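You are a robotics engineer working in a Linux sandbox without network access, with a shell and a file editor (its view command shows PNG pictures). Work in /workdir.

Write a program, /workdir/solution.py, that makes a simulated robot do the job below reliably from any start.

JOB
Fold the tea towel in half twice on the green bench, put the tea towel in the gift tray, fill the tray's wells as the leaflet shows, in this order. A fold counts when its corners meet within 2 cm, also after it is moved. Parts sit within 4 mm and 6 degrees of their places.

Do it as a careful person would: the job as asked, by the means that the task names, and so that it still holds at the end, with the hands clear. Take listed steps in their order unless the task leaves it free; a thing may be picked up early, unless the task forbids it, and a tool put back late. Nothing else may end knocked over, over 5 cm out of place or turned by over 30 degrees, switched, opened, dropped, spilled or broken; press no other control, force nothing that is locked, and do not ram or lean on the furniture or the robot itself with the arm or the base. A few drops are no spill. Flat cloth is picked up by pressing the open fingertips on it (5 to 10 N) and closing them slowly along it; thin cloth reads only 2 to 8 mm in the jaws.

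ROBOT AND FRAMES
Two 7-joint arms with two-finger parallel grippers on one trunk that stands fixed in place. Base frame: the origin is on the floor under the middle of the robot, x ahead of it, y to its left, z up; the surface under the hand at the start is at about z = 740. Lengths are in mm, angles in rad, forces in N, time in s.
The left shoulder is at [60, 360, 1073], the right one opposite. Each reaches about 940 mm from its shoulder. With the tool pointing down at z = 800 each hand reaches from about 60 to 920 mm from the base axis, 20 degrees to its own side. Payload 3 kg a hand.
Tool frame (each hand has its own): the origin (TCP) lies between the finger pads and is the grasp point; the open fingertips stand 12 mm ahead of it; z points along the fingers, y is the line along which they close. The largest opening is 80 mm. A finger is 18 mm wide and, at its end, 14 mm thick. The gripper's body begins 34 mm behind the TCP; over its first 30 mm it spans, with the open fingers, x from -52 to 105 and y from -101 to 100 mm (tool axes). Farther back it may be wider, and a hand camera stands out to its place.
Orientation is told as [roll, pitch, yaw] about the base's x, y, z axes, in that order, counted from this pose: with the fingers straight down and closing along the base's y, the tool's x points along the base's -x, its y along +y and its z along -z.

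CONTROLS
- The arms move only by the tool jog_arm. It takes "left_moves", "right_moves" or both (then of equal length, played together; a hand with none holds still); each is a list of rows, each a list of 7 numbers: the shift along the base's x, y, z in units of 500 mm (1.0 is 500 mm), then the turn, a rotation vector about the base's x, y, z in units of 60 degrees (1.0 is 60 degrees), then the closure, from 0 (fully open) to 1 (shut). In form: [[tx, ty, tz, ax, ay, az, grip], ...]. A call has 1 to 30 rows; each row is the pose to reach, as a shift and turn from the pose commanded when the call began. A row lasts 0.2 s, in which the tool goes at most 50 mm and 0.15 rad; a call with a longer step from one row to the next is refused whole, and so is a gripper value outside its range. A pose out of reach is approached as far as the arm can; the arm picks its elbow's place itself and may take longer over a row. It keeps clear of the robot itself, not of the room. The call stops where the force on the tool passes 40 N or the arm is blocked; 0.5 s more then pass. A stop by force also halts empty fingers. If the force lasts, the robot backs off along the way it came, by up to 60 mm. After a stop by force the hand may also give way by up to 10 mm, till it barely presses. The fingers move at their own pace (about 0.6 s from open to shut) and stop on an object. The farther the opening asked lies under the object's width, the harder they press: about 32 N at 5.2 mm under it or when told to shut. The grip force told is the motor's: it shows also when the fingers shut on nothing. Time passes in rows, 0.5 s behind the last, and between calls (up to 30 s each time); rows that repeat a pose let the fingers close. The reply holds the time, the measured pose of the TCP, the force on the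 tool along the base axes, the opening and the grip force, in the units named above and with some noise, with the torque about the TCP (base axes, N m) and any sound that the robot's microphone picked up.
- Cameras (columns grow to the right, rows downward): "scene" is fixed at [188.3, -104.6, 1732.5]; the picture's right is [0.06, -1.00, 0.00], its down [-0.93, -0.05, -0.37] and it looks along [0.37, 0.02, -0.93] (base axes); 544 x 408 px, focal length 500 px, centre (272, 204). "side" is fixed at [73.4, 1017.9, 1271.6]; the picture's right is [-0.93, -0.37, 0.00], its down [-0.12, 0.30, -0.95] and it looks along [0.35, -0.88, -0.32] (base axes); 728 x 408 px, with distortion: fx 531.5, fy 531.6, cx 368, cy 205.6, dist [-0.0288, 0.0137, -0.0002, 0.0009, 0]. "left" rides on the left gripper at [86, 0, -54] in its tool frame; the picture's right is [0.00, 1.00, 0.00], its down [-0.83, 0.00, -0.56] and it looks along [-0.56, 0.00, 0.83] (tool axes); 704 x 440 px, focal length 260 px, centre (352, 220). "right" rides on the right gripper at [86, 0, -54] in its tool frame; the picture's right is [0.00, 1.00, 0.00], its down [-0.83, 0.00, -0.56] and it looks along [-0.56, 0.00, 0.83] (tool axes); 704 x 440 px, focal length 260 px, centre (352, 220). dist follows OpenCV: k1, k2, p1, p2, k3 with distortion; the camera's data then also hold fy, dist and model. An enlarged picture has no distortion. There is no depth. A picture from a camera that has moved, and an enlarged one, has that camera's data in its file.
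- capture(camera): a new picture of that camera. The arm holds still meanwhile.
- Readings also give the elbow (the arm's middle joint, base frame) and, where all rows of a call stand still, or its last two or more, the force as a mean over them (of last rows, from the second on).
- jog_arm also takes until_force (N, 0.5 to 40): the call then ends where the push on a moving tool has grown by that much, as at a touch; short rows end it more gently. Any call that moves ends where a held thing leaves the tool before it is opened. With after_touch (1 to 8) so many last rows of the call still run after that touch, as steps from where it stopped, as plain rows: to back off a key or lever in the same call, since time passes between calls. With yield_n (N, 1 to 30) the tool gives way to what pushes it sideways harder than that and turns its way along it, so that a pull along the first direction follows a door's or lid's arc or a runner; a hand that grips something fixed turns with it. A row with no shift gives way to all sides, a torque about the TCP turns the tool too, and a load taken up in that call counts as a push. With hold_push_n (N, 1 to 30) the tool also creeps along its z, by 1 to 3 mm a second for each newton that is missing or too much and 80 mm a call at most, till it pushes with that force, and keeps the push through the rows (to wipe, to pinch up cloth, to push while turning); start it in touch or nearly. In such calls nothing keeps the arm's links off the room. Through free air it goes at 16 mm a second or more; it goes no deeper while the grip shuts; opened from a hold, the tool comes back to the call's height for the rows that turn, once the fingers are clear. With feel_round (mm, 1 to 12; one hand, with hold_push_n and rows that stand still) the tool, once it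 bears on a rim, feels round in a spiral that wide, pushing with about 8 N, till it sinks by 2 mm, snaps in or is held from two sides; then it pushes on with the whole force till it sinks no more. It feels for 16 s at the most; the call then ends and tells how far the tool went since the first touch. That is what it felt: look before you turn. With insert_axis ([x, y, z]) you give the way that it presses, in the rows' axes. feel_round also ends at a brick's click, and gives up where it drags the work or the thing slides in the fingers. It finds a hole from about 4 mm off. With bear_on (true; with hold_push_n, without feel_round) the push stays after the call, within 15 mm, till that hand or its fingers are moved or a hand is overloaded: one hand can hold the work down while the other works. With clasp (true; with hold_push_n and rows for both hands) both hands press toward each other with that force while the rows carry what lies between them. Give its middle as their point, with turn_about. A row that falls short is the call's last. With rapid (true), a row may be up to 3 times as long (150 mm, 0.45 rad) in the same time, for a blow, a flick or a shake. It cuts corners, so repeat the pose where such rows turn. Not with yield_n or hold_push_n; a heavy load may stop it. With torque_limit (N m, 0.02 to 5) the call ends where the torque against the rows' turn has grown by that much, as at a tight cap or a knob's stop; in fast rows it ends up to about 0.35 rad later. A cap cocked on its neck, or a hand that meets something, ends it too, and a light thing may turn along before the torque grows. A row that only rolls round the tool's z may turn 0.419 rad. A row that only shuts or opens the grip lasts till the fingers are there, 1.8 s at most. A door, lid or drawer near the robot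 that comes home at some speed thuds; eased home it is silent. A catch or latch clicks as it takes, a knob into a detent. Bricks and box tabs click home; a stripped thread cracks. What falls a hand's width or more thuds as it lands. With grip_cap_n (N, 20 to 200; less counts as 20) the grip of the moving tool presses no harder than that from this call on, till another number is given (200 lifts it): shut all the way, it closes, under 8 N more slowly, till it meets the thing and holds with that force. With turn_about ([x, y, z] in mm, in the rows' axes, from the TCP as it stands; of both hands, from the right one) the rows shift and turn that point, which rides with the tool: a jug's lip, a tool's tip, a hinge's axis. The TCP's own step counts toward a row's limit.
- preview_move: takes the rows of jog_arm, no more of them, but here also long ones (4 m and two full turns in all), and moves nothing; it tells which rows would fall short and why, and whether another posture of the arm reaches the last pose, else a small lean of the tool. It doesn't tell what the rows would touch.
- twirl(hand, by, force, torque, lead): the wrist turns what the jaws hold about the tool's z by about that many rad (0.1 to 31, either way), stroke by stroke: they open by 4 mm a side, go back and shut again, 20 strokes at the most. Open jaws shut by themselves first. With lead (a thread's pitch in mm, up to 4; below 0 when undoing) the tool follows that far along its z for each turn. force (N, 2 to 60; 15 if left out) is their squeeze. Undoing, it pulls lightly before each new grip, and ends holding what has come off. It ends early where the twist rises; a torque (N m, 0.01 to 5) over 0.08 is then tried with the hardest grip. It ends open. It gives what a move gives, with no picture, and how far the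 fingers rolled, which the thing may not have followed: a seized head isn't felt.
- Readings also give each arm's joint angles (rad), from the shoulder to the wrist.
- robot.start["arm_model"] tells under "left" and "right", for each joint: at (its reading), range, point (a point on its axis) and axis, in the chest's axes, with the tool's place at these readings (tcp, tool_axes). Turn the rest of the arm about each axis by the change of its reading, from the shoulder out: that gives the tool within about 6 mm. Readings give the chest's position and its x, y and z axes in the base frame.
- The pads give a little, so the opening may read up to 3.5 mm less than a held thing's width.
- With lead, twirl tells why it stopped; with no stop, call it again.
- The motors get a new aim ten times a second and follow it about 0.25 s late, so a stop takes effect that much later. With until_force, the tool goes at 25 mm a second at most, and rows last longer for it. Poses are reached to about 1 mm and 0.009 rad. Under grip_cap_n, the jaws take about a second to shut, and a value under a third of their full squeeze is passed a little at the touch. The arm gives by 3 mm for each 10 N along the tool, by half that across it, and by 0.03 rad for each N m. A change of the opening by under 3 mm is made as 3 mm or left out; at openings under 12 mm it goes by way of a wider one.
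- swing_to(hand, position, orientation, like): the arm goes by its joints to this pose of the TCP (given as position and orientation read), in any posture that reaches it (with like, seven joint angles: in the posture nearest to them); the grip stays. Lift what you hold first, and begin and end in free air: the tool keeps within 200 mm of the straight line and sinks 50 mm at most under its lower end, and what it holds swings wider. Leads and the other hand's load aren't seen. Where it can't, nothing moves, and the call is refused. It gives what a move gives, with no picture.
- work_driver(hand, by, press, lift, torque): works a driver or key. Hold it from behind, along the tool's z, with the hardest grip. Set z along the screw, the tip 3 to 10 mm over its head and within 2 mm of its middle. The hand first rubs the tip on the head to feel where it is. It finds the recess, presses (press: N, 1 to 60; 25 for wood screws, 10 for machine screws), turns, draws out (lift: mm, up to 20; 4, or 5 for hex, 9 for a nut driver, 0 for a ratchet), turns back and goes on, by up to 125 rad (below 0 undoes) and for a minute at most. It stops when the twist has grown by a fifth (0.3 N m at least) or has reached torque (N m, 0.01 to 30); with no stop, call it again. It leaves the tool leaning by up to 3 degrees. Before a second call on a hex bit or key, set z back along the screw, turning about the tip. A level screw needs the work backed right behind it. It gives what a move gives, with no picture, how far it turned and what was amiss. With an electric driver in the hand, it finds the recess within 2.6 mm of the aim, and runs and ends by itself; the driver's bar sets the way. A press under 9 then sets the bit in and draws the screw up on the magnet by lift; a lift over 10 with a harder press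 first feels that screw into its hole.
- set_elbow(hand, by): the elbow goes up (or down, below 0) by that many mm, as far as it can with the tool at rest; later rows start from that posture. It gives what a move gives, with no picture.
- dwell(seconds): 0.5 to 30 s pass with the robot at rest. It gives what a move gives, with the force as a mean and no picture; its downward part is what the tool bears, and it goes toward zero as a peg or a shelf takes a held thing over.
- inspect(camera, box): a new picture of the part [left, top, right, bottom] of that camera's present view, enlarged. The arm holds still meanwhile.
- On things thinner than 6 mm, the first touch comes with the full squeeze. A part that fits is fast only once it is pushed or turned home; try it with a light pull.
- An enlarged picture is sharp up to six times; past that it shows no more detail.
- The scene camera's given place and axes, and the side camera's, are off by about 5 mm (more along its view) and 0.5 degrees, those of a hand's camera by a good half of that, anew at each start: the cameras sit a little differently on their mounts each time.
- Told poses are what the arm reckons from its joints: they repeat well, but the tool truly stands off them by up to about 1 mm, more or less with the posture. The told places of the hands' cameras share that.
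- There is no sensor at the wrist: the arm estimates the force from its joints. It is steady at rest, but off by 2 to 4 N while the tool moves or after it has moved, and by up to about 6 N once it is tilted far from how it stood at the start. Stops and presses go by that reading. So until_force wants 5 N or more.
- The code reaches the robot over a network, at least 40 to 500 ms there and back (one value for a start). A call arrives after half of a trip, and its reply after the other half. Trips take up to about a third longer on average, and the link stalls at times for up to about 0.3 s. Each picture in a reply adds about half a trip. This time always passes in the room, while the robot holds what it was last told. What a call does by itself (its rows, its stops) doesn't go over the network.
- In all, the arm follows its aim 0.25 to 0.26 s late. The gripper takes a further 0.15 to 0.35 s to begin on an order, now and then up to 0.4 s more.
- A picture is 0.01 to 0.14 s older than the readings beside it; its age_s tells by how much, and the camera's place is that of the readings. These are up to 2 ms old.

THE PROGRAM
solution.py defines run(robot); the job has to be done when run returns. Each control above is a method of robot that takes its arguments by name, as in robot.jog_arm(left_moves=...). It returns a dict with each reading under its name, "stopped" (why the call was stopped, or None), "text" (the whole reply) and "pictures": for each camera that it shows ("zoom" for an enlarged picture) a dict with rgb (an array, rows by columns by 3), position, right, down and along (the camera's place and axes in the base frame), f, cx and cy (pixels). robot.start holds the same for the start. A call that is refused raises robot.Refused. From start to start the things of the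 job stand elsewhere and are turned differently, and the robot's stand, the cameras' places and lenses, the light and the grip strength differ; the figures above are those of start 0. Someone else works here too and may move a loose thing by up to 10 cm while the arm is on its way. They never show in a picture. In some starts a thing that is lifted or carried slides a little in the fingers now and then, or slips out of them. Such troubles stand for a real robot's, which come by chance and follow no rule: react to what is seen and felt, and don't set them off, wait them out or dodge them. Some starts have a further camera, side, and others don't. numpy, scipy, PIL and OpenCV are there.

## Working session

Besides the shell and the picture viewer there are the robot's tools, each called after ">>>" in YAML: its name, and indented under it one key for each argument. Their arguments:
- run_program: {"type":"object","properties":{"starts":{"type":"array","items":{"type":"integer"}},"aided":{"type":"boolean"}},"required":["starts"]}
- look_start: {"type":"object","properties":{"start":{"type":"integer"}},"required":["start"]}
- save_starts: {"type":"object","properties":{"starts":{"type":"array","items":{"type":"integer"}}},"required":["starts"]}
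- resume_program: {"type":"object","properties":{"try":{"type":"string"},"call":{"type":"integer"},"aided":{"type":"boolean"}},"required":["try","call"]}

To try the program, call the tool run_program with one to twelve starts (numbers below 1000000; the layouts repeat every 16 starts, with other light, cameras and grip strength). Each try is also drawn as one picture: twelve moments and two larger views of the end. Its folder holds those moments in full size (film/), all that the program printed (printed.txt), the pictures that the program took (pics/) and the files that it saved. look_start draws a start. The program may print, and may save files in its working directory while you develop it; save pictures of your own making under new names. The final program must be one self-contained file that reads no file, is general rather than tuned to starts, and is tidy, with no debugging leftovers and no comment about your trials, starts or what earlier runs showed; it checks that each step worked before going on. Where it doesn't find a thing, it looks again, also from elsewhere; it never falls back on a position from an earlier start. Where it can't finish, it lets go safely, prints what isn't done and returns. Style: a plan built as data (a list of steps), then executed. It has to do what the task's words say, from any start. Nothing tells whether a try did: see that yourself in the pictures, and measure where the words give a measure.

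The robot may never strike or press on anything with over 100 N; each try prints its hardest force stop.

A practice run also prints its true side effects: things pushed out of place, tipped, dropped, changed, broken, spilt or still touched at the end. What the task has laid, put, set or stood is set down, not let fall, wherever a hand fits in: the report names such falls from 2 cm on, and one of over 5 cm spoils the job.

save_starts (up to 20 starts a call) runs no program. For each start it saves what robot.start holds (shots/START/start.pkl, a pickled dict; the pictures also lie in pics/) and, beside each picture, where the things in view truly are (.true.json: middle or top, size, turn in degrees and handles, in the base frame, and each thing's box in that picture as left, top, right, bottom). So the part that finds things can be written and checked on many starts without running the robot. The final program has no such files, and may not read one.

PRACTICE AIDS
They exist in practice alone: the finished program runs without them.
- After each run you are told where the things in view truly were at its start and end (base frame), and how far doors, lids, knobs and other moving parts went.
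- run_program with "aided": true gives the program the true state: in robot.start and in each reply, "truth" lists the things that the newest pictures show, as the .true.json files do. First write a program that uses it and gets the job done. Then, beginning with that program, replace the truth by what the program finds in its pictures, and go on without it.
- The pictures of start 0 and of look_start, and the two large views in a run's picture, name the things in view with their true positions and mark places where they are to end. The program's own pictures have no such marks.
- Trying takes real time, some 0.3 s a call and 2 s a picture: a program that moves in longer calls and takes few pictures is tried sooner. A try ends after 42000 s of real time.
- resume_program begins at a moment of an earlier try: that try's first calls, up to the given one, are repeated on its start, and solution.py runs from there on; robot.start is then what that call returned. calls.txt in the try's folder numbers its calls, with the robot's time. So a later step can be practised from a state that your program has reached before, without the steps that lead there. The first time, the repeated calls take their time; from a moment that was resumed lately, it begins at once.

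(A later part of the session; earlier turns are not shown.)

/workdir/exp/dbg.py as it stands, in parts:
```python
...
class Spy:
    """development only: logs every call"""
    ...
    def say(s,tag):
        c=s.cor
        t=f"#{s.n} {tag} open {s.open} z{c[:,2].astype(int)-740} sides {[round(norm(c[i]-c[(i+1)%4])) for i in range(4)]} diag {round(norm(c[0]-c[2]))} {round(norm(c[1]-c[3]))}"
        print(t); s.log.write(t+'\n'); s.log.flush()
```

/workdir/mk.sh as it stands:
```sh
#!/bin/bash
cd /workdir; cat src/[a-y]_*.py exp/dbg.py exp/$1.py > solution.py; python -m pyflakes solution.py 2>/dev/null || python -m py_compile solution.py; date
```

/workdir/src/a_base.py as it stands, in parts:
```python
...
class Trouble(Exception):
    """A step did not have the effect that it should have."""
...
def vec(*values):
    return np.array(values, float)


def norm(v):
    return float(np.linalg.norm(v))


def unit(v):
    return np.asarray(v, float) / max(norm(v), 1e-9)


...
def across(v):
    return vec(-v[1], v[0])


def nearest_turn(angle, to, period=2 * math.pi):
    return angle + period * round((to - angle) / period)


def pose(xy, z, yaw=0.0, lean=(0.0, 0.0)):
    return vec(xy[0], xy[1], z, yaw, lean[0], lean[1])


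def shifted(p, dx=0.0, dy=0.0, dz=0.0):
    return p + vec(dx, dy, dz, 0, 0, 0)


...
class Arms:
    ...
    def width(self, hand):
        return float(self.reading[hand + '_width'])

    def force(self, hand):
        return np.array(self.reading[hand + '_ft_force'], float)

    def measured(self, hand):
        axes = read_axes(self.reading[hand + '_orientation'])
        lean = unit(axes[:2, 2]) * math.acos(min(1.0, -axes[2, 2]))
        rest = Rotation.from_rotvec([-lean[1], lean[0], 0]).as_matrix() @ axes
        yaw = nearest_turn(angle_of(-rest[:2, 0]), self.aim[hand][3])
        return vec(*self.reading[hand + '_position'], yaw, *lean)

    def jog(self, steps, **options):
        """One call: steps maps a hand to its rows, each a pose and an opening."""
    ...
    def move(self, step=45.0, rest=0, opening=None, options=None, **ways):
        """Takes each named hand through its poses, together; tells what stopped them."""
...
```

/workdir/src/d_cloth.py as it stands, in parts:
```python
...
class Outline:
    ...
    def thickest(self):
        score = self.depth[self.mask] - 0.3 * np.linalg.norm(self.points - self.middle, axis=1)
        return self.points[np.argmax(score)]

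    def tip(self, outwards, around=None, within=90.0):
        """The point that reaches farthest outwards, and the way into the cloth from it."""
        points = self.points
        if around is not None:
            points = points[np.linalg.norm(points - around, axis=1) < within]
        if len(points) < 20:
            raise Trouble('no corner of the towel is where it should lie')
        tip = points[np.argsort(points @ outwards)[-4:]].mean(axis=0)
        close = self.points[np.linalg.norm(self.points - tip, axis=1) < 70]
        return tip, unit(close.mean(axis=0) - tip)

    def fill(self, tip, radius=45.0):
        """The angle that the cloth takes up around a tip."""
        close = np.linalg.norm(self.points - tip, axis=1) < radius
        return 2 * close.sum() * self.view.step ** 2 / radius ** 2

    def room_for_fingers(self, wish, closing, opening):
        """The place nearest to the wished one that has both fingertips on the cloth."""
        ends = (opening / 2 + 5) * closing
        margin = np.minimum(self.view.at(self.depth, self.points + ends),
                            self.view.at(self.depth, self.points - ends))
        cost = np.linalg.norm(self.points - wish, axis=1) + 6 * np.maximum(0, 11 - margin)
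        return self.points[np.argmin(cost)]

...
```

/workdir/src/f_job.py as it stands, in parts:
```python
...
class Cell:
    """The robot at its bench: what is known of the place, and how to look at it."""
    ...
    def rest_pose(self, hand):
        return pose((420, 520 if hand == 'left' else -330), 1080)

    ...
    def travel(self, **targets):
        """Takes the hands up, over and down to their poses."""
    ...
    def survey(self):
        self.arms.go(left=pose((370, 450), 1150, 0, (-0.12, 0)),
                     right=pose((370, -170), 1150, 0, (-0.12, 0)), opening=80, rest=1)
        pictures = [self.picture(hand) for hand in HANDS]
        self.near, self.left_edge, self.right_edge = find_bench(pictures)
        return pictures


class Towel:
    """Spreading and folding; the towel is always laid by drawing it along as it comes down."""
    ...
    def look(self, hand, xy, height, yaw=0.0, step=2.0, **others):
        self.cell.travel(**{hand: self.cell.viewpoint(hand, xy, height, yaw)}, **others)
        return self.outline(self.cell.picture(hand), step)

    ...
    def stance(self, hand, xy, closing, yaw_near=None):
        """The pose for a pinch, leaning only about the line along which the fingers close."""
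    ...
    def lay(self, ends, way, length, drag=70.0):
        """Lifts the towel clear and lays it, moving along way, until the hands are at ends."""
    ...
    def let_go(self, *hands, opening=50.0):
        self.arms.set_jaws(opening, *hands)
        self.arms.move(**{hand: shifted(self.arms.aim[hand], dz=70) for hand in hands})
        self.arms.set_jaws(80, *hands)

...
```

```bash
cd /workdir && cat runs/020_start0/log.txt | cut -c1-220; cat exp/lib.py | head -150
```

```text
0 start  t=0  | l [518 113 1082] F[0 0 0] w79.9 | r [476 -348 1076] F[0 0 0] w79.9
      [425 119 741] [477 52 741] [505 241 741] [437 270 742] open 0.26 top 803.0
1 jog_arm survey t=3  | l [369 450 1150] F[1 1 -0] w79.9 | r [370 -170 1150] F[0 -0 1] w79.9
2 capture survey
3 capture survey
4 jog_arm hang_from_a_corner>look>travel t=6  | l [494 172 1086] F[-0 0 0] w79.9 | r [420 -330 1080] F[0 -1 1] w79.9
5 capture hang_from_a_corner>look
6 jog_arm hang_from_a_corner>look>travel t=7  | l [516 182 966] F[1 0 1] w79.9 | r [420 -330 1080] F[0 -1 1] w79.9
7 capture hang_from_a_corner>look
8 jog_arm hang_from_a_corner>pinch>set_jaws t=9  | l [516 182 966] F[1 0 0] w48.0 | r [420 -330 1080] F[0 -1 1] w79.9
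9 jog_arm hang_from_a_corner>pinch>travel t=11  | l [546 202 766] F[-0 0 -2] w48.0 | r [420 -330 1080] F[0 -1 1] w79.9
10 jog_arm hang_from_a_corner>pinch>press t=19  | l [546 202 755] F[-1 -1 7] w6.0 | r [420 -330 1080] F[1 -1 1] w79.9
      [425 118 741] [477 53 741] [512 235 741] [450 282 741] open 0.25 top 804.0
11 jog_arm hang_from_a_corner>lay t=24  | l [457 -12 1306] F[-0 0 -1] w2.2 | r [420 -330 1080] F[1 -0 1] w79.9
      [382 -16 942] [491 -16 967] [478 -13 1152] [395 49 1112] open 0.12 top 1307.0
12 jog_arm hang_from_a_corner>lay t=30  | l [457 547 761] F[1 -1 -1] w2.2 | r [420 -330 1080] F[1 0 1] w79.9
      [403 223 741] [500 294 741] [438 429 741] [419 424 741] open 0.34 top 775.0
13 jog_arm hang_from_a_corner>let_go>set_jaws t=32  | l [457 548 761] F[1 -1 -1] w49.8 | r [420 -330 1080] F[1 0 1] w79.9
      [404 220 741] [500 293 742] [435 421 741] [416 419 741] open 0.35 top 776.0
14 jog_arm hang_from_a_corner>let_go t=33  | l [457 547 830] F[-0 1 -2] w49.8 | r [420 -330 1080] F[1 -1 0] w79.9
15 jog_arm hang_from_a_corner>let_go>set_jaws t=34  | l [457 547 831] F[-1 1 -1] w79.8 | r [420 -330 1080] F[0 -1 0] w79.9
16 jog_arm hang_from_a_corner>look>travel t=38  | l [444 217 1015] F[-1 -2 -1] w79.8 | r [420 -330 1080] F[1 -0 1] w79.9
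17 capture hang_from_a_corner>look
18 jog_arm hang_from_a_corner>look>travel t=42  | l [370 248 1001] F[1 2 0] w79.8 | r [420 -330 1080] F[-0 -0 1] w79.9
19 jog_arm hang_from_a_corner>look>travel t=44  | l [354 254 904] F[0 0 -0] w79.8 | r [420 -330 1080] F[0 -1 1] w79.9
20 capture hang_from_a_corner>look
21 jog_arm pinch_at_tip>pinch>set_jaws t=46  | l [354 254 904] F[0 0 -0] w39.8 | r [420 -330 1080] F[0 -1 1] w79.9
22 jog_arm pinch_at_tip>pinch>travel t=49  | l [400 258 756] F[0 0 -0] w39.9 | r [420 -330 1080] F[-0 -1 1] w79.9
23 jog_arm pinch_at_tip>pinch>press t=56  | l [400 258 755] F[-1 0 9] w0.8 | r [420 -330 1080] F[0 -1 1] w79.9
      [411 237 741] [500 293 742] [435 422 741] [416 419 741] open 0.35 top 776.0
24 jog_arm pinch_at_tip>let_go>set_jaws t=58  | l [400 258 756] F[0 0 -0] w49.8 | r [420 -330 1080] F[0 -1 1] w79.9
      [401 215 741] [501 293 742] [435 421 741] [416 419 741] open 0.36 top 776.0
25 jog_arm hang_from_a_corner>pinch_at_tip>let_go t=59  | l [400 258 823] F[0 1 -2] w49.8 | r [420 -330 1080] F[0 -1 1] w79.9
26 jog_arm pinch_at_tip>let_go>set_jaws t=60  | l [400 258 823] F[0 1 -1] w79.8 | r [420 -330 1080] F[0 -1 1] w79.9
27 jog_arm pinch_at_tip>look>travel t=62  | l [365 224 917] F[1 0 -1] w79.8 | r [420 -330 1080] F[0 -0 2] w79.9
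28 capture hang_from_a_corner>pinch_at_tip>look
29 jog_arm pinch_at_tip>pinch>set_jaws t=64  | l [365 224 917] F[1 0 -1] w39.8 | r [420 -330 1080] F[0 -0 2] w79.9
30 jog_arm pinch_at_tip>pinch>travel t=66  | l [404 266 758] F[0 0 -1] w39.8 | r [420 -330 1080] F[-0 0 1] w79.9
31 jog_arm pinch_at_tip>pinch>press t=74  | l [404 265 755] F[1 -0 1] w0.0 | r [420 -330 1080] F[0 -0 0] w79.9
      [410 234 741] [502 293 742] [435 422 741] [416 419 741] open 0.35 top 775.0
32 jog_arm pinch_at_tip>let_go>set_jaws t=76  | l [404 266 755] F[1 0 -0] w49.7 | r [420 -330 1080] F[0 -0 1] w79.9
      [397 210 741] [502 292 742] [435 421 741] [416 419 741] open 0.37 top 775.0
33 jog_arm hang_from_a_corner>pinch_at_tip>let_go t=77  | l [404 266 823] F[0 -1 -1] w49.8 | r [420 -330 1080] F[0 -1 1] w79.9
      [398 212 741] [502 292 742] [435 421 741] [416 419 741] open 0.37 top 775.0
34 jog_arm pinch_at_tip>let_go>set_jaws t=78  | l [403 266 823] F[1 -1 -1] w79.8 | r [420 -330 1080] F[-0 -1 1] w79.9
35 jog_arm pinch_at_tip>look>travel t=80  | l [361 220 914] F[0 0 -1] w79.8 | r [420 -330 1080] F[-0 -1 1] w79.9
36 capture hang_from_a_corner>pinch_at_tip>look
37 jog_arm pinch_at_tip>pinch>set_jaws t=81  | l [361 220 914] F[0 0 -1] w39.8 | r [420 -330 1080] F[-0 -1 1] w79.9
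38 jog_arm pinch_at_tip>pinch>travel t=83  | l [407 277 755] F[0 -0 -0] w39.8 | r [420 -330 1080] F[-0 0 1] w79.9
39 jog_arm pinch_at_tip>pinch>press t=85 stopped in row 5 (left hand): the force on the tool passed its limit at 48 N (the readings are from after the stop); the commanded pose is now the measured one | l [408 276 754] F
      [400 215 741] [503 290 742] [435 421 741] [416 419 741] open 0.36 top 776.0
40 jog_arm hang_from_a_corner>lay t=90  | l [442 83 1163] F[-1 1 -0] w0.0 | r [420 -330 1080] F[-1 -0 1] w79.9
      [403 217 741] [504 290 742] [435 421 741] [416 419 741] open 0.37 top 776.0
41 jog_arm hang_from_a_corner>lay t=93  | l [458 -2 1279] F[-1 0 -2] w0.0 | r [420 -330 1080] F[-0 -0 1] w79.9
#41 TROUBLE the towel has slipped out of the left hand open 0.37 z[1 2 1 1] sides [125, 148, 19, 202] diag 206 156
42 capture 
import time, math
import numpy as np, cv2
from scipy.spatial.transform import Rotation as Rot, Slerp
R0=np.diag([-1.,1.,-1.])
def rpy(r=0,p=0,y=0): return Rot.from_euler('xyz',[r,p,y]).as_matrix()@R0
class Bot:
    def __init__(s,robot):
        s.r=robot; s.last=robot.start; s.cmd={}; s.grip={}
        for h in ('left','right'):
            s.sync(h); s.grip[h]=0.0 if s.last[h+'_width']>40 else 1.0
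        s.t0=time.time()
    def pos(s,h): return np.array(s.last[h+'_position'],float)
    def rot(s,h): return rpy(*s.last[h+'_orientation'])
    def sync(s,h): s.cmd[h]=(s.pos(h),s.rot(h))
    def log(s,tag):
        l=s.last
        f=lambda v:'['+' '.join(f'{x:.0f}' for x in v)+']'
        t=f"[{tag}] t={l['time']:.1f} w={time.time()-s.t0:.0f} {l['stopped'] or ''}"+''.join(f" | {h[0]} {f(l[h+'_position'])} F{f(l[h+'_ft_force'])} w{l[h+'_width']}" for h in ('left','right'))
        for th in l.get('truth',[]) or []:
            if th.get('name')=='tea towel': t+='\n      '+' '.join(f(c) for c in th['own_corners'])+f" open {th['lies_open']} top {th['top_z']}"; s.cor=np.array(th['own_corners'])
        print(t)
    def move(s,tag='',step=45,astep=0.13,hold=0,left=None,right=None,**kw):
        tg={h:t for h,t in (('left',left),('right',right)) if t is not None}
        n=1; full={}
        for h,t in tg.items():
            p0,Ra=s.cmd[h]
            p=np.array(t[0],float) if t[0] is not None else p0
            R=t[1] if len(t)>1 and t[1] is not None else Ra
            g=t[2] if len(t)>2 else s.grip[h]
            full[h]=(p0,Ra,p,R,g)
            n=max(n,math.ceil(np.linalg.norm(p-p0)/step),math.ceil(Rot.from_matrix(R@Ra.T).magnitude()/astep))
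        fr=[(i+1)/n for i in range(n)]+[1.0]*hold
        done=0.0
        while fr:
            part,fr=fr[:30],fr[30:]
            rows={}
            for h,(p0,Ra,p,R,g) in full.items():
                rv=Rot.from_matrix(R@Ra.T).as_rotvec()
                rows[h+'_moves']=[[*map(float,(p-p0)*(f-done)/500),*map(float,rv*(f-done)/(math.pi/3)),float(g)] for f in part]
            s.last=s.r.jog_arm(**rows,**kw); done=part[-1]
            if s.last['stopped']: break
        for h,(p0,Ra,p,R,g) in full.items():
            s.grip[h]=g
            if s.last['stopped'] or 'hold_push_n' in kw or (np.linalg.norm(s.pos(h)-p)>2.5 and p[2]>775): s.sync(h)
            else: s.cmd[h]=(p,R)
        s.log(tag); return s.last
    def cap(s,c):
        r=s.r.capture(camera=c); s.last={**s.last,**r}; return r['pictures'][c]
    def zoom(s,c,box):
        r=s.r.inspect(camera=c,box=[int(b) for b in box]); s.last={**s.last,**r}; return r['pictures']['zoom']
    def thing(s,name):
        return [t for t in s.last['truth'] if t['name']==name]
def look_rot(d,up):
    d=np.array(d,float); d/=np.linalg.norm(d)
    r=np.cross(d,up); r/=np.linalg.norm(r); dn=np.cross(d,r)
    C=np.array([[0,1,0],[-0.5646*0-0.8253,0,-0.5646],[-0.5646,0,0.8253]]).T
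    return np.array([r,dn,d]).T@C.T

def grip_of(w): return float(np.clip(1-w/80,0,1))
def pinch(b,hands,w=40,push=7,n=8):
    b.move('over',**{h:([p[0],p[1],800],R,grip_of(w)) for h,(p,R) in hands.items()})
    b.move('near',**{h:([p[0],p[1],760],R,grip_of(w)) for h,(p,R) in hands.items()})
    for h in hands:
        g0=grip_of(w)
        rows=[[0,0,0,0,0,0,g0]]*4+[[0,0,0,0,0,0,g0+(1-g0)*(i+1)/n] for i in range(n)]
        b.last=b.r.jog_arm(**{h+'_moves':rows},hold_push_n=push); b.sync(h); b.grip[h]=1.0; b.log('pinch '+h)
def zoom_at(b,cam,P,half):
    p=b.r.start['pictures'][cam]; d=np.array(P)-p['position']; z=d@p['along']
    u=p['cx']+p['f']*(d@p['right'])/z; v=p['cy']+p['f']*(d@p['down'])/z; r=p['f']*half/z
    H,W=p['rgb'].shape[:2]
    return b.zoom(cam,[max(0,u-r*W/H),max(0,v-r),min(W,u+r*W/H),min(H,v+r)])

def ori(close_dir,tilt=0.0):
    return rpy(0,-tilt,close_dir-math.pi/2)
def peek(b,h,P,yaw=0,z=830):
    d=np.array([math.cos(yaw),math.sin(yaw)])
    b.move('peek',**{h:([*(np.array(P[:2])+d*15),z],rpy(0,0,yaw),0.0)}); b.cap(h)
def path(b,tag,pts,hold=0,**kw):
    """pts: list of dicts hand->(p,R,g), one per row"""
    while pts:
        part,pts=pts[:30],pts[30:]
        rows={}
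        for h in part[0]:
            p0,Ra=b.cmd[h]
            rows[h+'_moves']=[[*map(float,(np.array(q[h][0])-p0)/500),*map(float,Rot.from_matrix(q[h][1]@Ra.T).as_rotvec()/(math.pi/3)),float(q[h][2])] for q in part]
        b.last=b.r.jog_arm(**rows,**kw)
        for h in part[0]:
            b.cmd[h]=(np.array(part[-1][h][0],float),part[-1][h][1]); b.grip[h]=part[-1][h][2]
            if b.last['stopped']: b.sync(h)
        if b.last['stopped']: break
    b.log(tag)
def via(b,tag,ways,step=30,**kw):
    """ways: list of dicts hand->(p,R)"""
    cur={h:b.cmd[h] for h in ways[0]}; pts=[]
    for w in ways:
        w={h:(np.array(t[0],float),t[1] if len(t)>1 and t[1] is not None else cur[h][1]) for h,t in w.items()}
        n=max(max(1,math.ceil(np.linalg.norm(w[h][0]-cur[h][0])/step),math.ceil(Rot.from_matrix(w[h][1]@cur[h][1].T).magnitude()/0.13)) for h in w)
        for i in range(1,n+1):
            pts.append({h:(cur[h][0]+(w[h][0]-cur[h][0])*i/n,Rot.from_rotvec(Rot.from_matrix(w[h][1]@cur[h][1].T).as_rotvec()*i/n).as_matrix()@cur[h][1],b.grip[h]) for h in w})
        cur=w
    path(b,tag,pts,**kw)
def pinch2(b,hands,push=7,n=2):
    b.move('over',**{h:([p[0],p[1],790],R,grip_of(w)) for h,(p,R,w) in hands.items()})
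    b.move('near',**{h:([p[0],p[1],757],R,grip_of(w)) for h,(p,R,w) in hands.items()})
    rows={}
    for h,(p,R,w) in hands.items():
        g0=grip_of(w)
        rows[h+'_moves']=[[0,0,0,0,0,0,g0]]*5+[[0,0,0,0,0,0,g0+(1-g0)*(i+1)/n] for i in range(n)]
    b.last=b.r.jog_arm(**rows,hold_push_n=push)
    for h in hands:
        b.sync(h); b.grip[h]=1.0; b.cmd[h][0][2]-=2
    b.log('pinch')
def close_look(b,h,P,yaw):
    d=np.array([math.cos(yaw),math.sin(yaw)])
    b.move('peek',**{h:([*(np.array(P[:2])+d*12),820],rpy(0,0,yaw),0.0)}); b.cap(h)
def wrap(a,c=0): return (a-c+math.pi/2)%math.pi-math.pi/2+c
def gaps(b):
    c=b.cor; print('    gaps',{f'{i}{j}':round(float(np.linalg.norm(c[i]-c[j]))) for i in range(4) for j in range(i+1,4)})
```

View /workdir/start0/pics/000_scene.png

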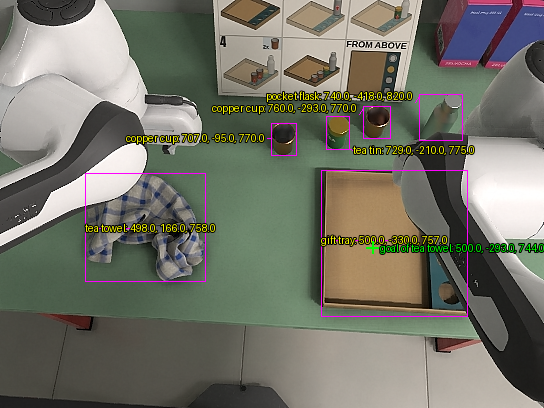

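```bash
cd /workdir && python - <<'EOF'
import re
s=open('src/d_cloth.py').read()
old=s[s.index("    def tip(self"):s.index("    def room_for_fingers")]
new='''    def tip(self, outwards, around=None, within=90.0):
        """The sharp point that reaches farthest outwards, and the way into the cloth from it."""
        disc = self.view.disc(40).astype(np.float32)
        angle = 2 * math.pi * cv2.filter2D(self.mask.astype(np.float32), -1, disc / disc.sum())
        rim = self.mask & (self.depth < 1.5 * self.view.step)
        if around is not None:
            rim &= np.linalg.norm(self.view.xy - around, axis=-1) < within
        if rim.sum() < 10:
            raise Trouble('no corner of the towel is where it should lie')
        score = self.view.xy[rim] @ outwards - 70 * np.maximum(angle[rim], 1.2) - 25 * angle[rim]
        tip = self.view.xy[rim][np.argmax(score)]
        close = self.points[np.linalg.norm(self.points - tip, axis=1) < 70]
        return tip, unit(close.mean(axis=0) - tip)

'''
open('src/d_cloth.py','w').write(s.replace(old,new))
EOF
cat > exp/t2.py <<'EOF'
def run(robot):
    robot=Spy(robot)
    cell=Cell(robot); cell.survey(); t=Towel(cell); A=cell.arms
    k=int(robot.start['left_position'][0]*10)
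    def pinch(st,w,staged,push,rise=0):
        A.opening['left']=w
        cell.travel(left=shifted(st,dz=rise))
        ws=[x for f in (0.75,0.5,0.25) for x in (w*f,)*3]+[0] if staged else [w/2,0]
        start=A.aim['left']
        return A.jog({'left':[(start,w)]*(6+rise//3)+[(start,x) for x in ws]},hold_push_n=push)
    end=vec(max(cell.near+150,440),cell.left_edge-45)
    out=[]
    try:
        heap=t.look('left',(cell.near+200,cell.left_edge-420),400,right=cell.rest_pose('right'))
        heap=t.look('left',heap.middle,280)
        pinch(t.stance('left',heap.thickest(),vec(0,1),0),70,False,7,9)
        t.lay({'left':pose(end,0)},vec(0,1),520,30)
        for i in range(5):
            t.let_go('left',opening=80)
            o=t.look('left',end-vec(0,330),330)
            o=t.look('left',o.tip(vec(0,-1))[0]+vec(0,40),220,0)
            tip,inw=o.tip(vec(0,-1))
            v=(k+i)%5
            w,staged,push,acr=[(40,1,9,0),(60,1,9,0),(80,0,7,0),(80,0,7,1),(60,0,7,0)][v]
            if acr: spot,cl=tip+40*inw,across(inw)
            else: spot,cl=o.room_for_fingers(tip+(w/2+22)*inw,inw,w),inw
            d0=np.sort(np.linalg.norm(robot.cor[:,:2]-tip,axis=1))[:2].astype(int)
            st=t.stance('left',spot,cl,-1.6)
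            stop=pinch(st,w,staged,push); w1=A.width('left'); f1=A.force('left')[2]; z1=A.measured('left')[2]
            A.move(left=shifted(A.aim['left'],dz=100),step=30)
            w2=A.width('left'); top=robot.T['tea towel'][0]['top_z']
            s=f"v{v} tipd{d0} w{w1} F{f1:.0f} z{z1:.0f} {'STOP' if stop else ''} w{w2} up{top>820}"
            if top>820:
                try:
                    t.lay({'left':pose(end,0,nearest_turn(st[3]+math.pi,-0.9))},vec(0,1),500,40)
                    d=np.sort(np.linalg.norm(robot.cor-A.measured('left')[:3],axis=1)).astype(int)
                    s+=f" w{A.width('left')} d{d}"
                except Trouble as e: s+=' '+str(e)[:30]
            robot.log.write('## '+s+'\n')
    except Trouble as e:
        robot.say('TROUBLE '+str(e))
EOF
./mk.sh t2
```

```text
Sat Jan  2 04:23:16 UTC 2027
```

>>> run_program:
  starts: [0,4,6,7,9,12,13,16,20,22,28,29]
  aided: true

```text
start 0: the program ran to its end; ended at 194 s after 75 calls; force stops 0; side effects: gt towel is still touched; picture: runs/021_start0/film.png
truly, at the start (base frame, mm): tea towel middle [498.0, 166.0, 758.0], its own corners [[425.0, 119.0, 741.0], [477.0, 52.0, 741.0], [505.0, 241.0, 741.0], [437.0, 270.0, 742.0]], 26% lying open; green bench top [695.0, -50.0, 740.0], turned 90.0 degrees; gift tray top [500.0, -293.0, 744.0], turned 90.0 degrees; copper cup middle [760.0, -293.0, 770.0], turned -135.0 degrees; copper cup middle [707.0, -95.0, 770.0], turned 84.0 degrees; tea tin middle [729.0, -210.0, 775.0], turned -135.0 degrees; pocket flask middle [740.0, -418.0, 820.0], turned -178.0 degrees; gift tray middle [500.0, -330.0, 757.0], turned -90.0 degrees
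truly, at the end (base frame, mm): tea towel middle [450.0, 357.0, 752.0], its own corners [[380.0, 126.0, 741.0], [482.0, 208.0, 741.0], [452.0, 523.0, 747.0], [473.0, 439.0, 741.0]], 32% lying open; green bench top [695.0, -50.0, 740.0], turned 90.0 degrees; gift tray top [500.0, -293.0, 744.0], turned 90.0 degrees; copper cup middle [760.0, -293.0, 770.0], turned -135.0 degrees; copper cup middle [707.0, -95.0, 770.0], turned 84.0 degrees; tea tin middle [729.0, -210.0, 775.0], turned -135.0 degrees; pocket flask middle [740.0, -418.0, 820.0], turned -178.0 degrees; gift tray middle [500.0, -330.0, 757.0], turned -90.0 degrees

start 4: the program ran to its end; ended at 178 s after 67 calls; force stops 0; side effects: gt towel is still touched; picture: runs/021_start4/film.png
truly, at the start (base frame, mm): tea towel middle [423.0, 206.0, 757.0], its own corners [[384.0, 123.0, 741.0], [470.0, 92.0, 741.0], [375.0, 312.0, 741.0], [327.0, 231.0, 748.0]], 29% lying open; green bench top [595.0, 50.0, 740.0], turned 90.0 degrees; gift tray top [400.0, -193.0, 744.0], turned 90.0 degrees; copper cup middle [655.0, -164.0, 770.0], turned 138.0 degrees; copper cup middle [638.0, 12.0, 770.0], turned -98.0 degrees; tea tin middle [488.0, -7.0, 775.0], turned 15.0 degrees; pocket flask middle [666.0, -290.0, 820.0], turned -115.0 degrees; gift tray middle [400.0, -230.0, 757.0], turned -90.0 degrees; large mug box middle [890.0, -390.0, 840.0], turned -88.0 degrees; gift leaflet middle [842.0, -62.0, 873.0], turned -93.0 degrees; large mug box middle [890.0, -500.0, 840.0], turned -91.0 degrees
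truly, at the end (base frame, mm): tea towel middle [425.0, 494.0, 752.0], its own corners [[485.0, 367.0, 741.0], [511.0, 284.0, 741.0], [460.0, 667.0, 748.0], [423.0, 643.0, 741.0]], 40% lying open; green bench top [595.0, 50.0, 740.0], turned 90.0 degrees; gift tray top [400.0, -193.0, 744.0], turned 90.0 degrees; copper cup middle [655.0, -164.0, 770.0], turned 138.0 degrees; copper cup middle [638.0, 12.0, 770.0], turned -98.0 degrees; tea tin middle [488.0, -7.0, 775.0], turned 15.0 degrees; pocket flask middle [666.0, -290.0, 820.0], turned -115.0 degrees; gift tray middle [400.0, -230.0, 757.0], turned -90.0 degrees

start 6: the program ran to its end; ended at 191 s after 75 calls; force stops 0; side effects: none; picture: runs/021_start6/film.png
truly, at the start (base frame, mm): tea towel middle [489.0, 156.0, 758.0], its own corners [[401.0, 120.0, 741.0], [460.0, 44.0, 741.0], [519.0, 269.0, 741.0], [532.0, 320.0, 741.0]], 28% lying open; green bench top [695.0, -50.0, 740.0], turned 90.0 degrees; gift tray top [500.0, -293.0, 744.0], turned 90.0 degrees; copper cup middle [791.0, -47.0, 770.0], turned 67.0 degrees; copper cup middle [595.0, -81.0, 770.0], turned 21.0 degrees; tea tin middle [729.0, -365.0, 775.0], turned -179.0 degrees; pocket flask middle [743.0, -196.0, 820.0], turned 31.0 degrees; gift tray middle [500.0, -330.0, 757.0], turned -90.0 degrees
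truly, at the end (base frame, mm): tea towel middle [464.0, 370.0, 749.0], its own corners [[447.0, 132.0, 750.0], [404.0, 228.0, 742.0], [514.0, 534.0, 741.0], [454.0, 461.0, 741.0]], 40% lying open; green bench top [695.0, -50.0, 740.0], turned 90.0 degrees; gift tray top [500.0, -293.0, 744.0], turned 90.0 degrees; copper cup middle [791.0, -47.0, 770.0], turned 67.0 degrees; copper cup middle [595.0, -81.0, 770.0], turned 21.0 degrees; tea tin middle [729.0, -365.0, 775.0], turned -179.0 degrees; pocket flask middle [743.0, -196.0, 820.0], turned 31.0 degrees; gift tray middle [500.0, -330.0, 757.0], turned -90.0 degrees

start 7: the program ran to its end; ended at 153 s after 55 calls; force stops 0; side effects: none; picture: runs/021_start7/film.png
truly, at the start (base frame, mm): tea towel middle [551.0, 345.0, 758.0], its own corners [[474.0, 295.0, 741.0], [547.0, 245.0, 741.0], [571.0, 462.0, 741.0], [491.0, 441.0, 748.0]], 27% lying open; green bench top [645.0, 100.0, 740.0], turned 90.0 degrees; gift tray top [450.0, -143.0, 744.0], turned 90.0 degrees; copper cup middle [656.0, -19.0, 770.0], turned 32.0 degrees; copper cup middle [499.0, 68.0, 770.0], turned -149.0 degrees; tea tin middle [680.0, -127.0, 775.0], turned 78.0 degrees; pocket flask middle [647.0, -230.0, 820.0], turned -120.0 degrees; gift tray middle [450.0, -180.0, 757.0], turned -90.0 degrees; large mug box middle [940.0, -340.0, 840.0], turned -88.0 degrees; gift leaflet middle [871.0, 71.0, 873.0], turned -81.0 degrees; large mug box middle [940.0, -450.0, 840.0], turned -91.0 degrees
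truly, at the end (base frame, mm): tea towel middle [455.0, 455.0, 750.0], its own corners [[363.0, 675.0, 741.0], [471.0, 471.0, 741.0], [375.0, 225.0, 741.0], [494.0, 271.0, 745.0]], 40% lying open; green bench top [645.0, 100.0, 740.0], turned 90.0 degrees; gift tray top [450.0, -143.0, 744.0], turned 90.0 degrees; copper cup middle [656.0, -19.0, 770.0], turned 32.0 degrees; copper cup middle [499.0, 68.0, 770.0], turned -149.0 degrees; tea tin middle [680.0, -127.0, 775.0], turned 78.0 degrees; pocket flask middle [647.0, -230.0, 820.0], turned -120.0 degrees; gift tray middle [450.0, -180.0, 757.0], turned -90.0 degrees
#55 TROUBLE the left hand stayed 362 mm short: out of reach open 0.4 z[1 1 1 5] sides [231, 264, 128, 425] diag 450 201

start 9: the program ran to its end; ended at 215 s after 78 calls; force stops 0; side effects: gt towel is still touched; picture: runs/021_start9/film.png
truly, at the start (base frame, mm): tea towel middle [618.0, 42.0, 757.0], its own corners [[529.0, 1.0, 741.0], [578.0, -72.0, 741.0], [660.0, 151.0, 741.0], [642.0, 190.0, 741.0]], 26% lying open; green bench top [795.0, -100.0, 740.0], turned 90.0 degrees; gift tray top [600.0, -343.0, 744.0], turned 90.0 degrees; copper cup middle [803.0, -202.0, 770.0], turned -45.0 degrees; copper cup middle [733.0, -113.0, 770.0], turned -43.0 degrees; tea tin middle [883.0, -505.0, 775.0], turned 59.0 degrees; pocket flask middle [805.0, -439.0, 820.0], turned 115.0 degrees; gift tray middle [600.0, -380.0, 757.0], turned -90.0 degrees
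truly, at the end (base frame, mm): tea towel middle [585.0, 254.0, 750.0], its own corners [[532.0, 21.0, 741.0], [610.0, 177.0, 744.0], [579.0, 528.0, 758.0], [557.0, 263.0, 756.0]], 39% lying open; green bench top [795.0, -100.0, 740.0], turned 90.0 degrees; gift tray top [600.0, -343.0, 744.0], turned 90.0 degrees; copper cup middle [803.0, -202.0, 770.0], turned -45.0 degrees; copper cup middle [733.0, -113.0, 770.0], turned -43.0 degrees; tea tin middle [883.0, -505.0, 775.0], turned 59.0 degrees; pocket flask middle [805.0, -439.0, 820.0], turned 115.0 degrees; gift tray middle [600.0, -380.0, 757.0], turned -90.0 degrees

start 12: the program ran to its end; ended at 175 s after 72 calls; force stops 1, the hardest at 51 N; side effects: gt towel is still touched; picture: runs/021_start12/film.png
truly, at the start (base frame, mm): tea towel middle [414.0, 227.0, 755.0], its own corners [[376.0, 155.0, 741.0], [448.0, 114.0, 745.0], [373.0, 339.0, 741.0], [305.0, 349.0, 741.0]], 30% lying open; green bench top [645.0, 0.0, 740.0], turned 90.0 degrees; gift tray top [450.0, -243.0, 744.0], turned 90.0 degrees; copper cup middle [716.0, -53.0, 770.0], turned -96.0 degrees; copper cup middle [708.0, -138.0, 770.0], turned 49.0 degrees; tea tin middle [730.0, -265.0, 775.0], turned 8.0 degrees; pocket flask middle [619.0, -82.0, 820.0], turned 153.0 degrees; gift tray middle [450.0, -280.0, 757.0], turned -90.0 degrees; gift leaflet middle [900.0, -50.0, 873.0], turned -90.0 degrees; large mug box middle [940.0, -440.0, 840.0], turned -88.0 degrees
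truly, at the end (base frame, mm): tea towel middle [445.0, 421.0, 752.0], its own corners [[416.0, 470.0, 741.0], [408.0, 557.0, 741.0], [485.0, 285.0, 744.0], [462.0, 206.0, 741.0]], 35% lying open; green bench top [645.0, 0.0, 740.0], turned 90.0 degrees; gift tray top [450.0, -243.0, 744.0], turned 90.0 degrees; copper cup middle [716.0, -53.0, 770.0], turned -96.0 degrees; copper cup middle [708.0, -138.0, 770.0], turned 49.0 degrees; tea tin middle [730.0, -265.0, 775.0], turned 8.0 degrees; pocket flask middle [619.0, -82.0, 820.0], turned 153.0 degrees; gift tray middle [450.0, -280.0, 757.0], turned -90.0 degrees

start 13: the program ran to its end; ended at 220 s after 78 calls; force stops 0; side effects: gt towel is still touched; picture: runs/021_start13/film.png
truly, at the start (base frame, mm): tea towel middle [535.0, 164.0, 758.0], its own corners [[487.0, 84.0, 741.0], [578.0, 65.0, 742.0], [505.0, 246.0, 741.0], [397.0, 157.0, 743.0]], 27% lying open; green bench top [695.0, -50.0, 740.0], turned 90.0 degrees; gift tray top [500.0, -293.0, 744.0], turned 90.0 degrees; copper cup middle [558.0, -52.0, 770.0], turned 6.0 degrees; copper cup middle [664.0, -107.0, 770.0], turned -70.0 degrees; tea tin middle [743.0, -363.0, 775.0], turned -110.0 degrees; pocket flask middle [721.0, -209.0, 820.0], turned -83.0 degrees; gift tray middle [500.0, -330.0, 757.0], turned -90.0 degrees; gift leaflet middle [917.0, -194.0, 873.0], turned -90.0 degrees
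truly, at the end (base frame, mm): tea towel middle [468.0, 415.0, 756.0], its own corners [[497.0, 574.0, 741.0], [448.0, 517.0, 750.0], [493.0, 270.0, 741.0], [450.0, 202.0, 743.0]], 28% lying open; green bench top [695.0, -50.0, 740.0], turned 90.0 degrees; gift tray top [500.0, -293.0, 744.0], turned 90.0 degrees; copper cup middle [558.0, -52.0, 770.0], turned 6.0 degrees; copper cup middle [664.0, -107.0, 770.0], turned -70.0 degrees; tea tin middle [743.0, -363.0, 775.0], turned -110.0 degrees; pocket flask middle [721.0, -209.0, 820.0], turned -83.0 degrees; gift tray middle [500.0, -330.0, 757.0], turned -90.0 degrees

start 16: the program ran to its end; ended at 190 s after 75 calls; force stops 0; side effects: gt towel is still touched; picture: runs/021_start16/film.png
truly, at the start (base frame, mm): tea towel middle [498.0, 166.0, 758.0], its own corners [[425.0, 119.0, 741.0], [477.0, 52.0, 741.0], [505.0, 241.0, 741.0], [437.0, 270.0, 742.0]], 26% lying open; green bench top [695.0, -50.0, 740.0], turned 90.0 degrees; gift tray top [500.0, -293.0, 744.0], turned 90.0 degrees; copper cup middle [760.0, -293.0, 770.0], turned -135.0 degrees; copper cup middle [707.0, -95.0, 770.0], turned 84.0 degrees; tea tin middle [729.0, -210.0, 775.0], turned -135.0 degrees; pocket flask middle [740.0, -418.0, 820.0], turned -178.0 degrees; gift tray middle [500.0, -330.0, 757.0], turned -90.0 degrees
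truly, at the end (base frame, mm): tea towel middle [478.0, 360.0, 750.0], its own corners [[493.0, 109.0, 741.0], [478.0, 229.0, 741.0], [436.0, 499.0, 750.0], [416.0, 448.0, 750.0]], 41% lying open; green bench top [695.0, -50.0, 740.0], turned 90.0 degrees; gift tray top [500.0, -293.0, 744.0], turned 90.0 degrees; copper cup middle [760.0, -293.0, 770.0], turned -135.0 degrees; copper cup middle [707.0, -95.0, 770.0], turned 84.0 degrees; tea tin middle [729.0, -210.0, 775.0], turned -135.0 degrees; pocket flask middle [740.0, -418.0, 820.0], turned -178.0 degrees; gift tray middle [500.0, -330.0, 757.0], turned -90.0 degrees

start 20: the program ran to its end; ended at 239 s after 77 calls; force stops 0; side effects: gt towel is still touched; picture: runs/021_start20/film.png
truly, at the start (base frame, mm): tea towel middle [423.0, 206.0, 757.0], its own corners [[384.0, 123.0, 741.0], [470.0, 92.0, 741.0], [375.0, 312.0, 741.0], [327.0, 231.0, 748.0]], 29% lying open; green bench top [595.0, 50.0, 740.0], turned 90.0 degrees; gift tray top [400.0, -193.0, 744.0], turned 90.0 degrees; copper cup middle [655.0, -164.0, 770.0], turned 138.0 degrees; copper cup middle [638.0, 12.0, 770.0], turned -98.0 degrees; tea tin middle [488.0, -7.0, 775.0], turned 15.0 degrees; pocket flask middle [666.0, -290.0, 820.0], turned -115.0 degrees; gift tray middle [400.0, -230.0, 757.0], turned -90.0 degrees; gift leaflet middle [842.0, -62.0, 873.0], turned -93.0 degrees
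truly, at the end (base frame, mm): tea towel middle [431.0, 446.0, 750.0], its own corners [[427.0, 554.0, 742.0], [457.0, 664.0, 741.0], [423.0, 304.0, 741.0], [415.0, 236.0, 743.0]], 53% lying open; green bench top [595.0, 50.0, 740.0], turned 90.0 degrees; gift tray top [400.0, -193.0, 744.0], turned 90.0 degrees; copper cup middle [655.0, -164.0, 770.0], turned 138.0 degrees; copper cup middle [638.0, 12.0, 770.0], turned -98.0 degrees; tea tin middle [488.0, -7.0, 775.0], turned 15.0 degrees; pocket flask middle [666.0, -290.0, 820.0], turned -115.0 degrees; gift tray middle [400.0, -230.0, 757.0], turned -90.0 degrees

start 22: the program ran to its end; ended at 177 s after 70 calls; force stops 0; side effects: gt towel is still touched; picture: runs/021_start22/film.png
truly, at the start (base frame, mm): tea towel middle [489.0, 156.0, 758.0], its own corners [[401.0, 120.0, 741.0], [460.0, 44.0, 741.0], [519.0, 269.0, 741.0], [532.0, 320.0, 741.0]], 28% lying open; green bench top [695.0, -50.0, 740.0], turned 90.0 degrees; gift tray top [500.0, -293.0, 744.0], turned 90.0 degrees; copper cup middle [791.0, -47.0, 770.0], turned 67.0 degrees; copper cup middle [595.0, -81.0, 770.0], turned 21.0 degrees; tea tin middle [729.0, -365.0, 775.0], turned -179.0 degrees; pocket flask middle [743.0, -196.0, 820.0], turned 31.0 degrees; gift tray middle [500.0, -330.0, 757.0], turned -90.0 degrees
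truly, at the end (base frame, mm): tea towel middle [491.0, 344.0, 751.0], its own corners [[513.0, 530.0, 741.0], [447.0, 353.0, 741.0], [451.0, 104.0, 759.0], [554.0, 254.0, 741.0]], 39% lying open; green bench top [695.0, -50.0, 740.0], turned 90.0 degrees; gift tray top [500.0, -293.0, 744.0], turned 90.0 degrees; copper cup middle [791.0, -47.0, 770.0], turned 67.0 degrees; copper cup middle [595.0, -81.0, 770.0], turned 21.0 degrees; tea tin middle [729.0, -365.0, 775.0], turned -179.0 degrees; pocket flask middle [743.0, -196.0, 820.0], turned 31.0 degrees; gift tray middle [500.0, -330.0, 757.0], turned -90.0 degrees

start 28: the program ran to its end; ended at 212 s after 73 calls; force stops 1, the hardest at 63 N; side effects: gt towel is still touched; picture: runs/021_start28/film.png
truly, at the start (base frame, mm): tea towel middle [414.0, 227.0, 755.0], its own corners [[376.0, 155.0, 741.0], [448.0, 114.0, 745.0], [373.0, 339.0, 741.0], [305.0, 349.0, 741.0]], 30% lying open; green bench top [645.0, 0.0, 740.0], turned 90.0 degrees; gift tray top [450.0, -243.0, 744.0], turned 90.0 degrees; copper cup middle [716.0, -53.0, 770.0], turned -96.0 degrees; copper cup middle [708.0, -138.0, 770.0], turned 49.0 degrees; tea tin middle [730.0, -265.0, 775.0], turned 8.0 degrees; pocket flask middle [619.0, -82.0, 820.0], turned 153.0 degrees; gift tray middle [450.0, -280.0, 757.0], turned -90.0 degrees
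truly, at the end (base frame, mm): tea towel middle [429.0, 405.0, 756.0], its own corners [[509.0, 358.0, 741.0], [473.0, 235.0, 741.0], [392.0, 459.0, 741.0], [446.0, 611.0, 741.0]], 36% lying open; green bench top [645.0, 0.0, 740.0], turned 90.0 degrees; gift tray top [450.0, -243.0, 744.0], turned 90.0 degrees; copper cup middle [716.0, -53.0, 770.0], turned -96.0 degrees; copper cup middle [708.0, -138.0, 770.0], turned 49.0 degrees; tea tin middle [730.0, -265.0, 775.0], turned 8.0 degrees; pocket flask middle [619.0, -82.0, 820.0], turned 153.0 degrees; gift tray middle [450.0, -280.0, 757.0], turned -90.0 degrees

start 29: the program ran to its end; ended at 208 s after 72 calls; force stops 0; side effects: none; picture: runs/021_start29/film.png
truly, at the start (base frame, mm): tea towel middle [535.0, 164.0, 758.0], its own corners [[487.0, 84.0, 741.0], [578.0, 65.0, 742.0], [505.0, 246.0, 741.0], [397.0, 157.0, 743.0]], 27% lying open; green bench top [695.0, -50.0, 740.0], turned 90.0 degrees; gift tray top [500.0, -293.0, 744.0], turned 90.0 degrees; copper cup middle [558.0, -52.0, 770.0], turned 6.0 degrees; copper cup middle [664.0, -107.0, 770.0], turned -70.0 degrees; tea tin middle [742.0, -363.0, 775.0], turned -110.0 degrees; pocket flask middle [721.0, -209.0, 820.0], turned -83.0 degrees; gift tray middle [500.0, -330.0, 757.0], turned -90.0 degrees
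truly, at the end (base frame, mm): tea towel middle [462.0, 320.0, 748.0], its own corners [[439.0, 552.0, 748.0], [376.0, 403.0, 741.0], [421.0, 78.0, 741.0], [468.0, 193.0, 746.0]], 44% lying open; green bench top [695.0, -50.0, 740.0], turned 90.0 degrees; gift tray top [500.0, -293.0, 744.0], turned 90.0 degrees; copper cup middle [558.0, -52.0, 770.0], turned 6.0 degrees; copper cup middle [664.0, -107.0, 770.0], turned -70.0 degrees; tea tin middle [742.0, -363.0, 775.0], turned -110.0 degrees; pocket flask middle [721.0, -209.0, 820.0], turned -83.0 degrees; gift tray middle [500.0, -330.0, 757.0], turned -90.0 degrees
```

```bash
cd /workdir; for d in runs/021_*; do echo $d; grep '^##' $d/log.txt; done
```

```text
runs/021_start0
## v4 tipd[53 87] w8.0 F6 z756  w7.4 upTrue w6.3 d[ 38  44 306 345]
## v0 tipd[37 88] w0.0 F9 z755  w0.0 upFalse
## v1 tipd[31 88] w6.9 F9 z754  w4.5 upTrue w4.2 d[ 30  47 382 385]
## v2 tipd[21 44] w4.1 F8 z756  w3.9 upTrue w3.6 d[ 14 115 347 395]
## v3 tipd[ 76 210] w4.1 F12 z754  w3.6 upTrue w3.6 d[ 38 110 339 432]
runs/021_start12
## v4 tipd[ 35 153] w2.8 F7 z755  w2.5 upTrue w2.8 d[ 30 224 353 407]
## v0 tipd[ 47 199] w0.0 F7 z755  w0.0 upFalse
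## v1 tipd[ 47 190] w44.8 F2 z755 STOP w0.0 upFalse
## v2 tipd[ 48 192] w2.5 F6 z755  w2.5 upTrue w2.5 d[ 57 136 312 316]
## v3 tipd[ 77 100] w3.1 F7 z755  w3.1 upTrue w3.1 d[ 53 128 313 389]
runs/021_start13
## v0 tipd[ 3 44] w2.0 F7 z755  w2.0 upTrue w2.0 d[ 27 104 392 396]
## v1 tipd[ 55 137] w11.7 F4 z757 STOP w2.7 upTrue w2.5 d[ 77 101 327 402]
## v2 tipd[ 13 100] w2.5 F6 z755  w2.5 upTrue w2.5 d[ 22 207 258 381]
## v3 tipd[ 91 135] w3.6 F7 z754  w3.6 upTrue w3.6 d[ 46  65 320 363]
## v4 tipd[  1 125] w6.8 F8 z758  w5.4 upTrue w4.3 d[ 41  43 273 342]
runs/021_start16
## v2 tipd[ 4 40] w4.9 F8 z756  w4.9 upTrue w4.9 d[ 43  47 266 287]
## v3 tipd[83 95] w4.6 F6 z754  w4.6 upTrue w4.6 d[ 65  73 392 423]
## v4 tipd[ 5 85] w3.0 F7 z754  w3.0 upTrue w3.0 d[ 32  44 308 413]
## v0 tipd[  2 110] w0.0 F9 z755  w0.0 upFalse
## v1 tipd[59 96] w8.4 F9 z754  w6.8 upTrue w2.7 d[ 64 117 319 439]
runs/021_start20
## v0 tipd[38 43] w2.7 F9 z757  w2.6 upTrue w2.6 d[ 44 217 326 459]
## v1 tipd[ 30 199] w5.9 F9 z755  w2.3 upTrue w2.3 d[ 48 165 373 387]
## v2 tipd[ 1 94] w4.2 F6 z755  w4.2 upTrue w4.2 d[ 25  31 326 405]
## v3 tipd[ 29 106] w5.3 F7 z754  w3.6 upTrue w3.5 d[ 35 100 344 465]
## v4 tipd[  1 122] w3.4 F8 z754  w3.4 upTrue w3.2 d[ 33  92 340 408]
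runs/021_start22
## v0 tipd[ 63 116] w2.5 F8 z756  w2.5 upTrue w2.5 d[ 44 112 322 453]
## v1 tipd[  4 128] w0.0 F7 z755  w0.0 upFalse
## v2 tipd[  4 128] w0.0 F7 z756  w0.0 upFalse
## v3 tipd[  5 123] w4.2 F6 z754  w3.9 upTrue w3.9 d[ 44 189 300 498]
## v4 tipd[  9 203] w2.0 F6 z754  w2.0 upTrue w2.0 d[ 39 194 299 440]
runs/021_start28
## v3 tipd[  4 113] w4.8 F7 z754  w4.8 upTrue w4.6 d[ 29 100 283 388]
## v4 tipd[  5 168] w2.4 F7 z755  w2.4 upTrue w2.4 d[ 43 136 355 424]
## v0 tipd[  7 157] w40.0 F1 z756 STOP w0.0 upFalse
## v1 tipd[ 12 158] w7.2 F14 z755  w2.8 upTrue w2.6 d[ 30 205 284 451]
## v2 tipd[  2 169] w3.6 F6 z754  w3.6 upTrue w3.6 d[ 28 142 244 358]
runs/021_start29
## v2 tipd[ 5 91] w7.7 F6 z755  w7.2 upTrue w2.3 d[ 50 161 311 447]
## v3 tipd[  4 192] w3.0 F7 z754  w3.0 upTrue w3.0 d[ 45 250 338 432]
## v4 tipd[ 68 114] w3.8 F7 z756  w3.5 upTrue w3.2 d[ 51 153 349 431]
## v0 tipd[ 4 88] w0.0 F9 z756  w0.0 upFalse
## v1 tipd[  3 113] w0.0 F9 z755  w0.0 upFalse
runs/021_start4
## v3 tipd[49 91] w5.2 F9 z757  w5.2 upTrue w4.7 d[ 64  69 338 411]
## v4 tipd[ 1 91] w0.0 F9 z755  w0.0 upFalse
## v0 tipd[ 2 87] w0.0 F9 z755  w0.0 upFalse
## v1 tipd[ 3 87] w0.0 F9 z755  w0.0 upFalse
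## v2 tipd[ 3 88] w3.4 F7 z755  w3.4 upTrue w3.4 d[ 27  32 282 368]
runs/021_start6
## v1 tipd[ 6 49] w4.5 F9 z756  w4.3 upTrue w4.1 d[ 15  41 256 342]
## v2 tipd[103 158] w9.7 F7 z757  w6.2 upTrue w6.3 d[ 43  54 299 372]
## v3 tipd[ 6 79] w5.0 F7 z754  w5.0 upTrue w4.8 d[ 43  46 261 321]
## v4 tipd[121 143] w4.1 F8 z755  w3.9 upTrue w3.4 d[ 47  86 320 404]
## v0 tipd[  4 100] w0.0 F9 z755  w0.0 upFalse
runs/021_start7
## v3 tipd[ 2 83] w3.1 F5 z754  w3.1 upTrue w3.1 d[ 36 193 387 419]
## v4 tipd[ 0 52] w4.3 F8 z758  w4.3 upTrue w4.3 d[ 44 171 279 382]
## v0 tipd[103 105] w2.3 F9 z755  w2.3 upTrue the left hand stayed 38 mm sho
runs/021_start9
## v4 tipd[ 18 130] w2.2 F6 z754  w2.2 upTrue w2.2 d[ 15 131 279 421]
## v0 tipd[ 26 169] w0.0 F8 z755  w0.0 upFalse
## v1 tipd[ 25 162] w2.7 F10 z755  w2.7 upTrue w2.5 d[ 40 216 228 335]
## v2 tipd[ 51 148] w6.3 F7 z757  w5.1 upTrue w5.0 d[ 37 114 219 378]
## v3 tipd[  3 286] w2.9 F7 z753  w2.9 upTrue w2.9 d[ 33 232 319 476]
```

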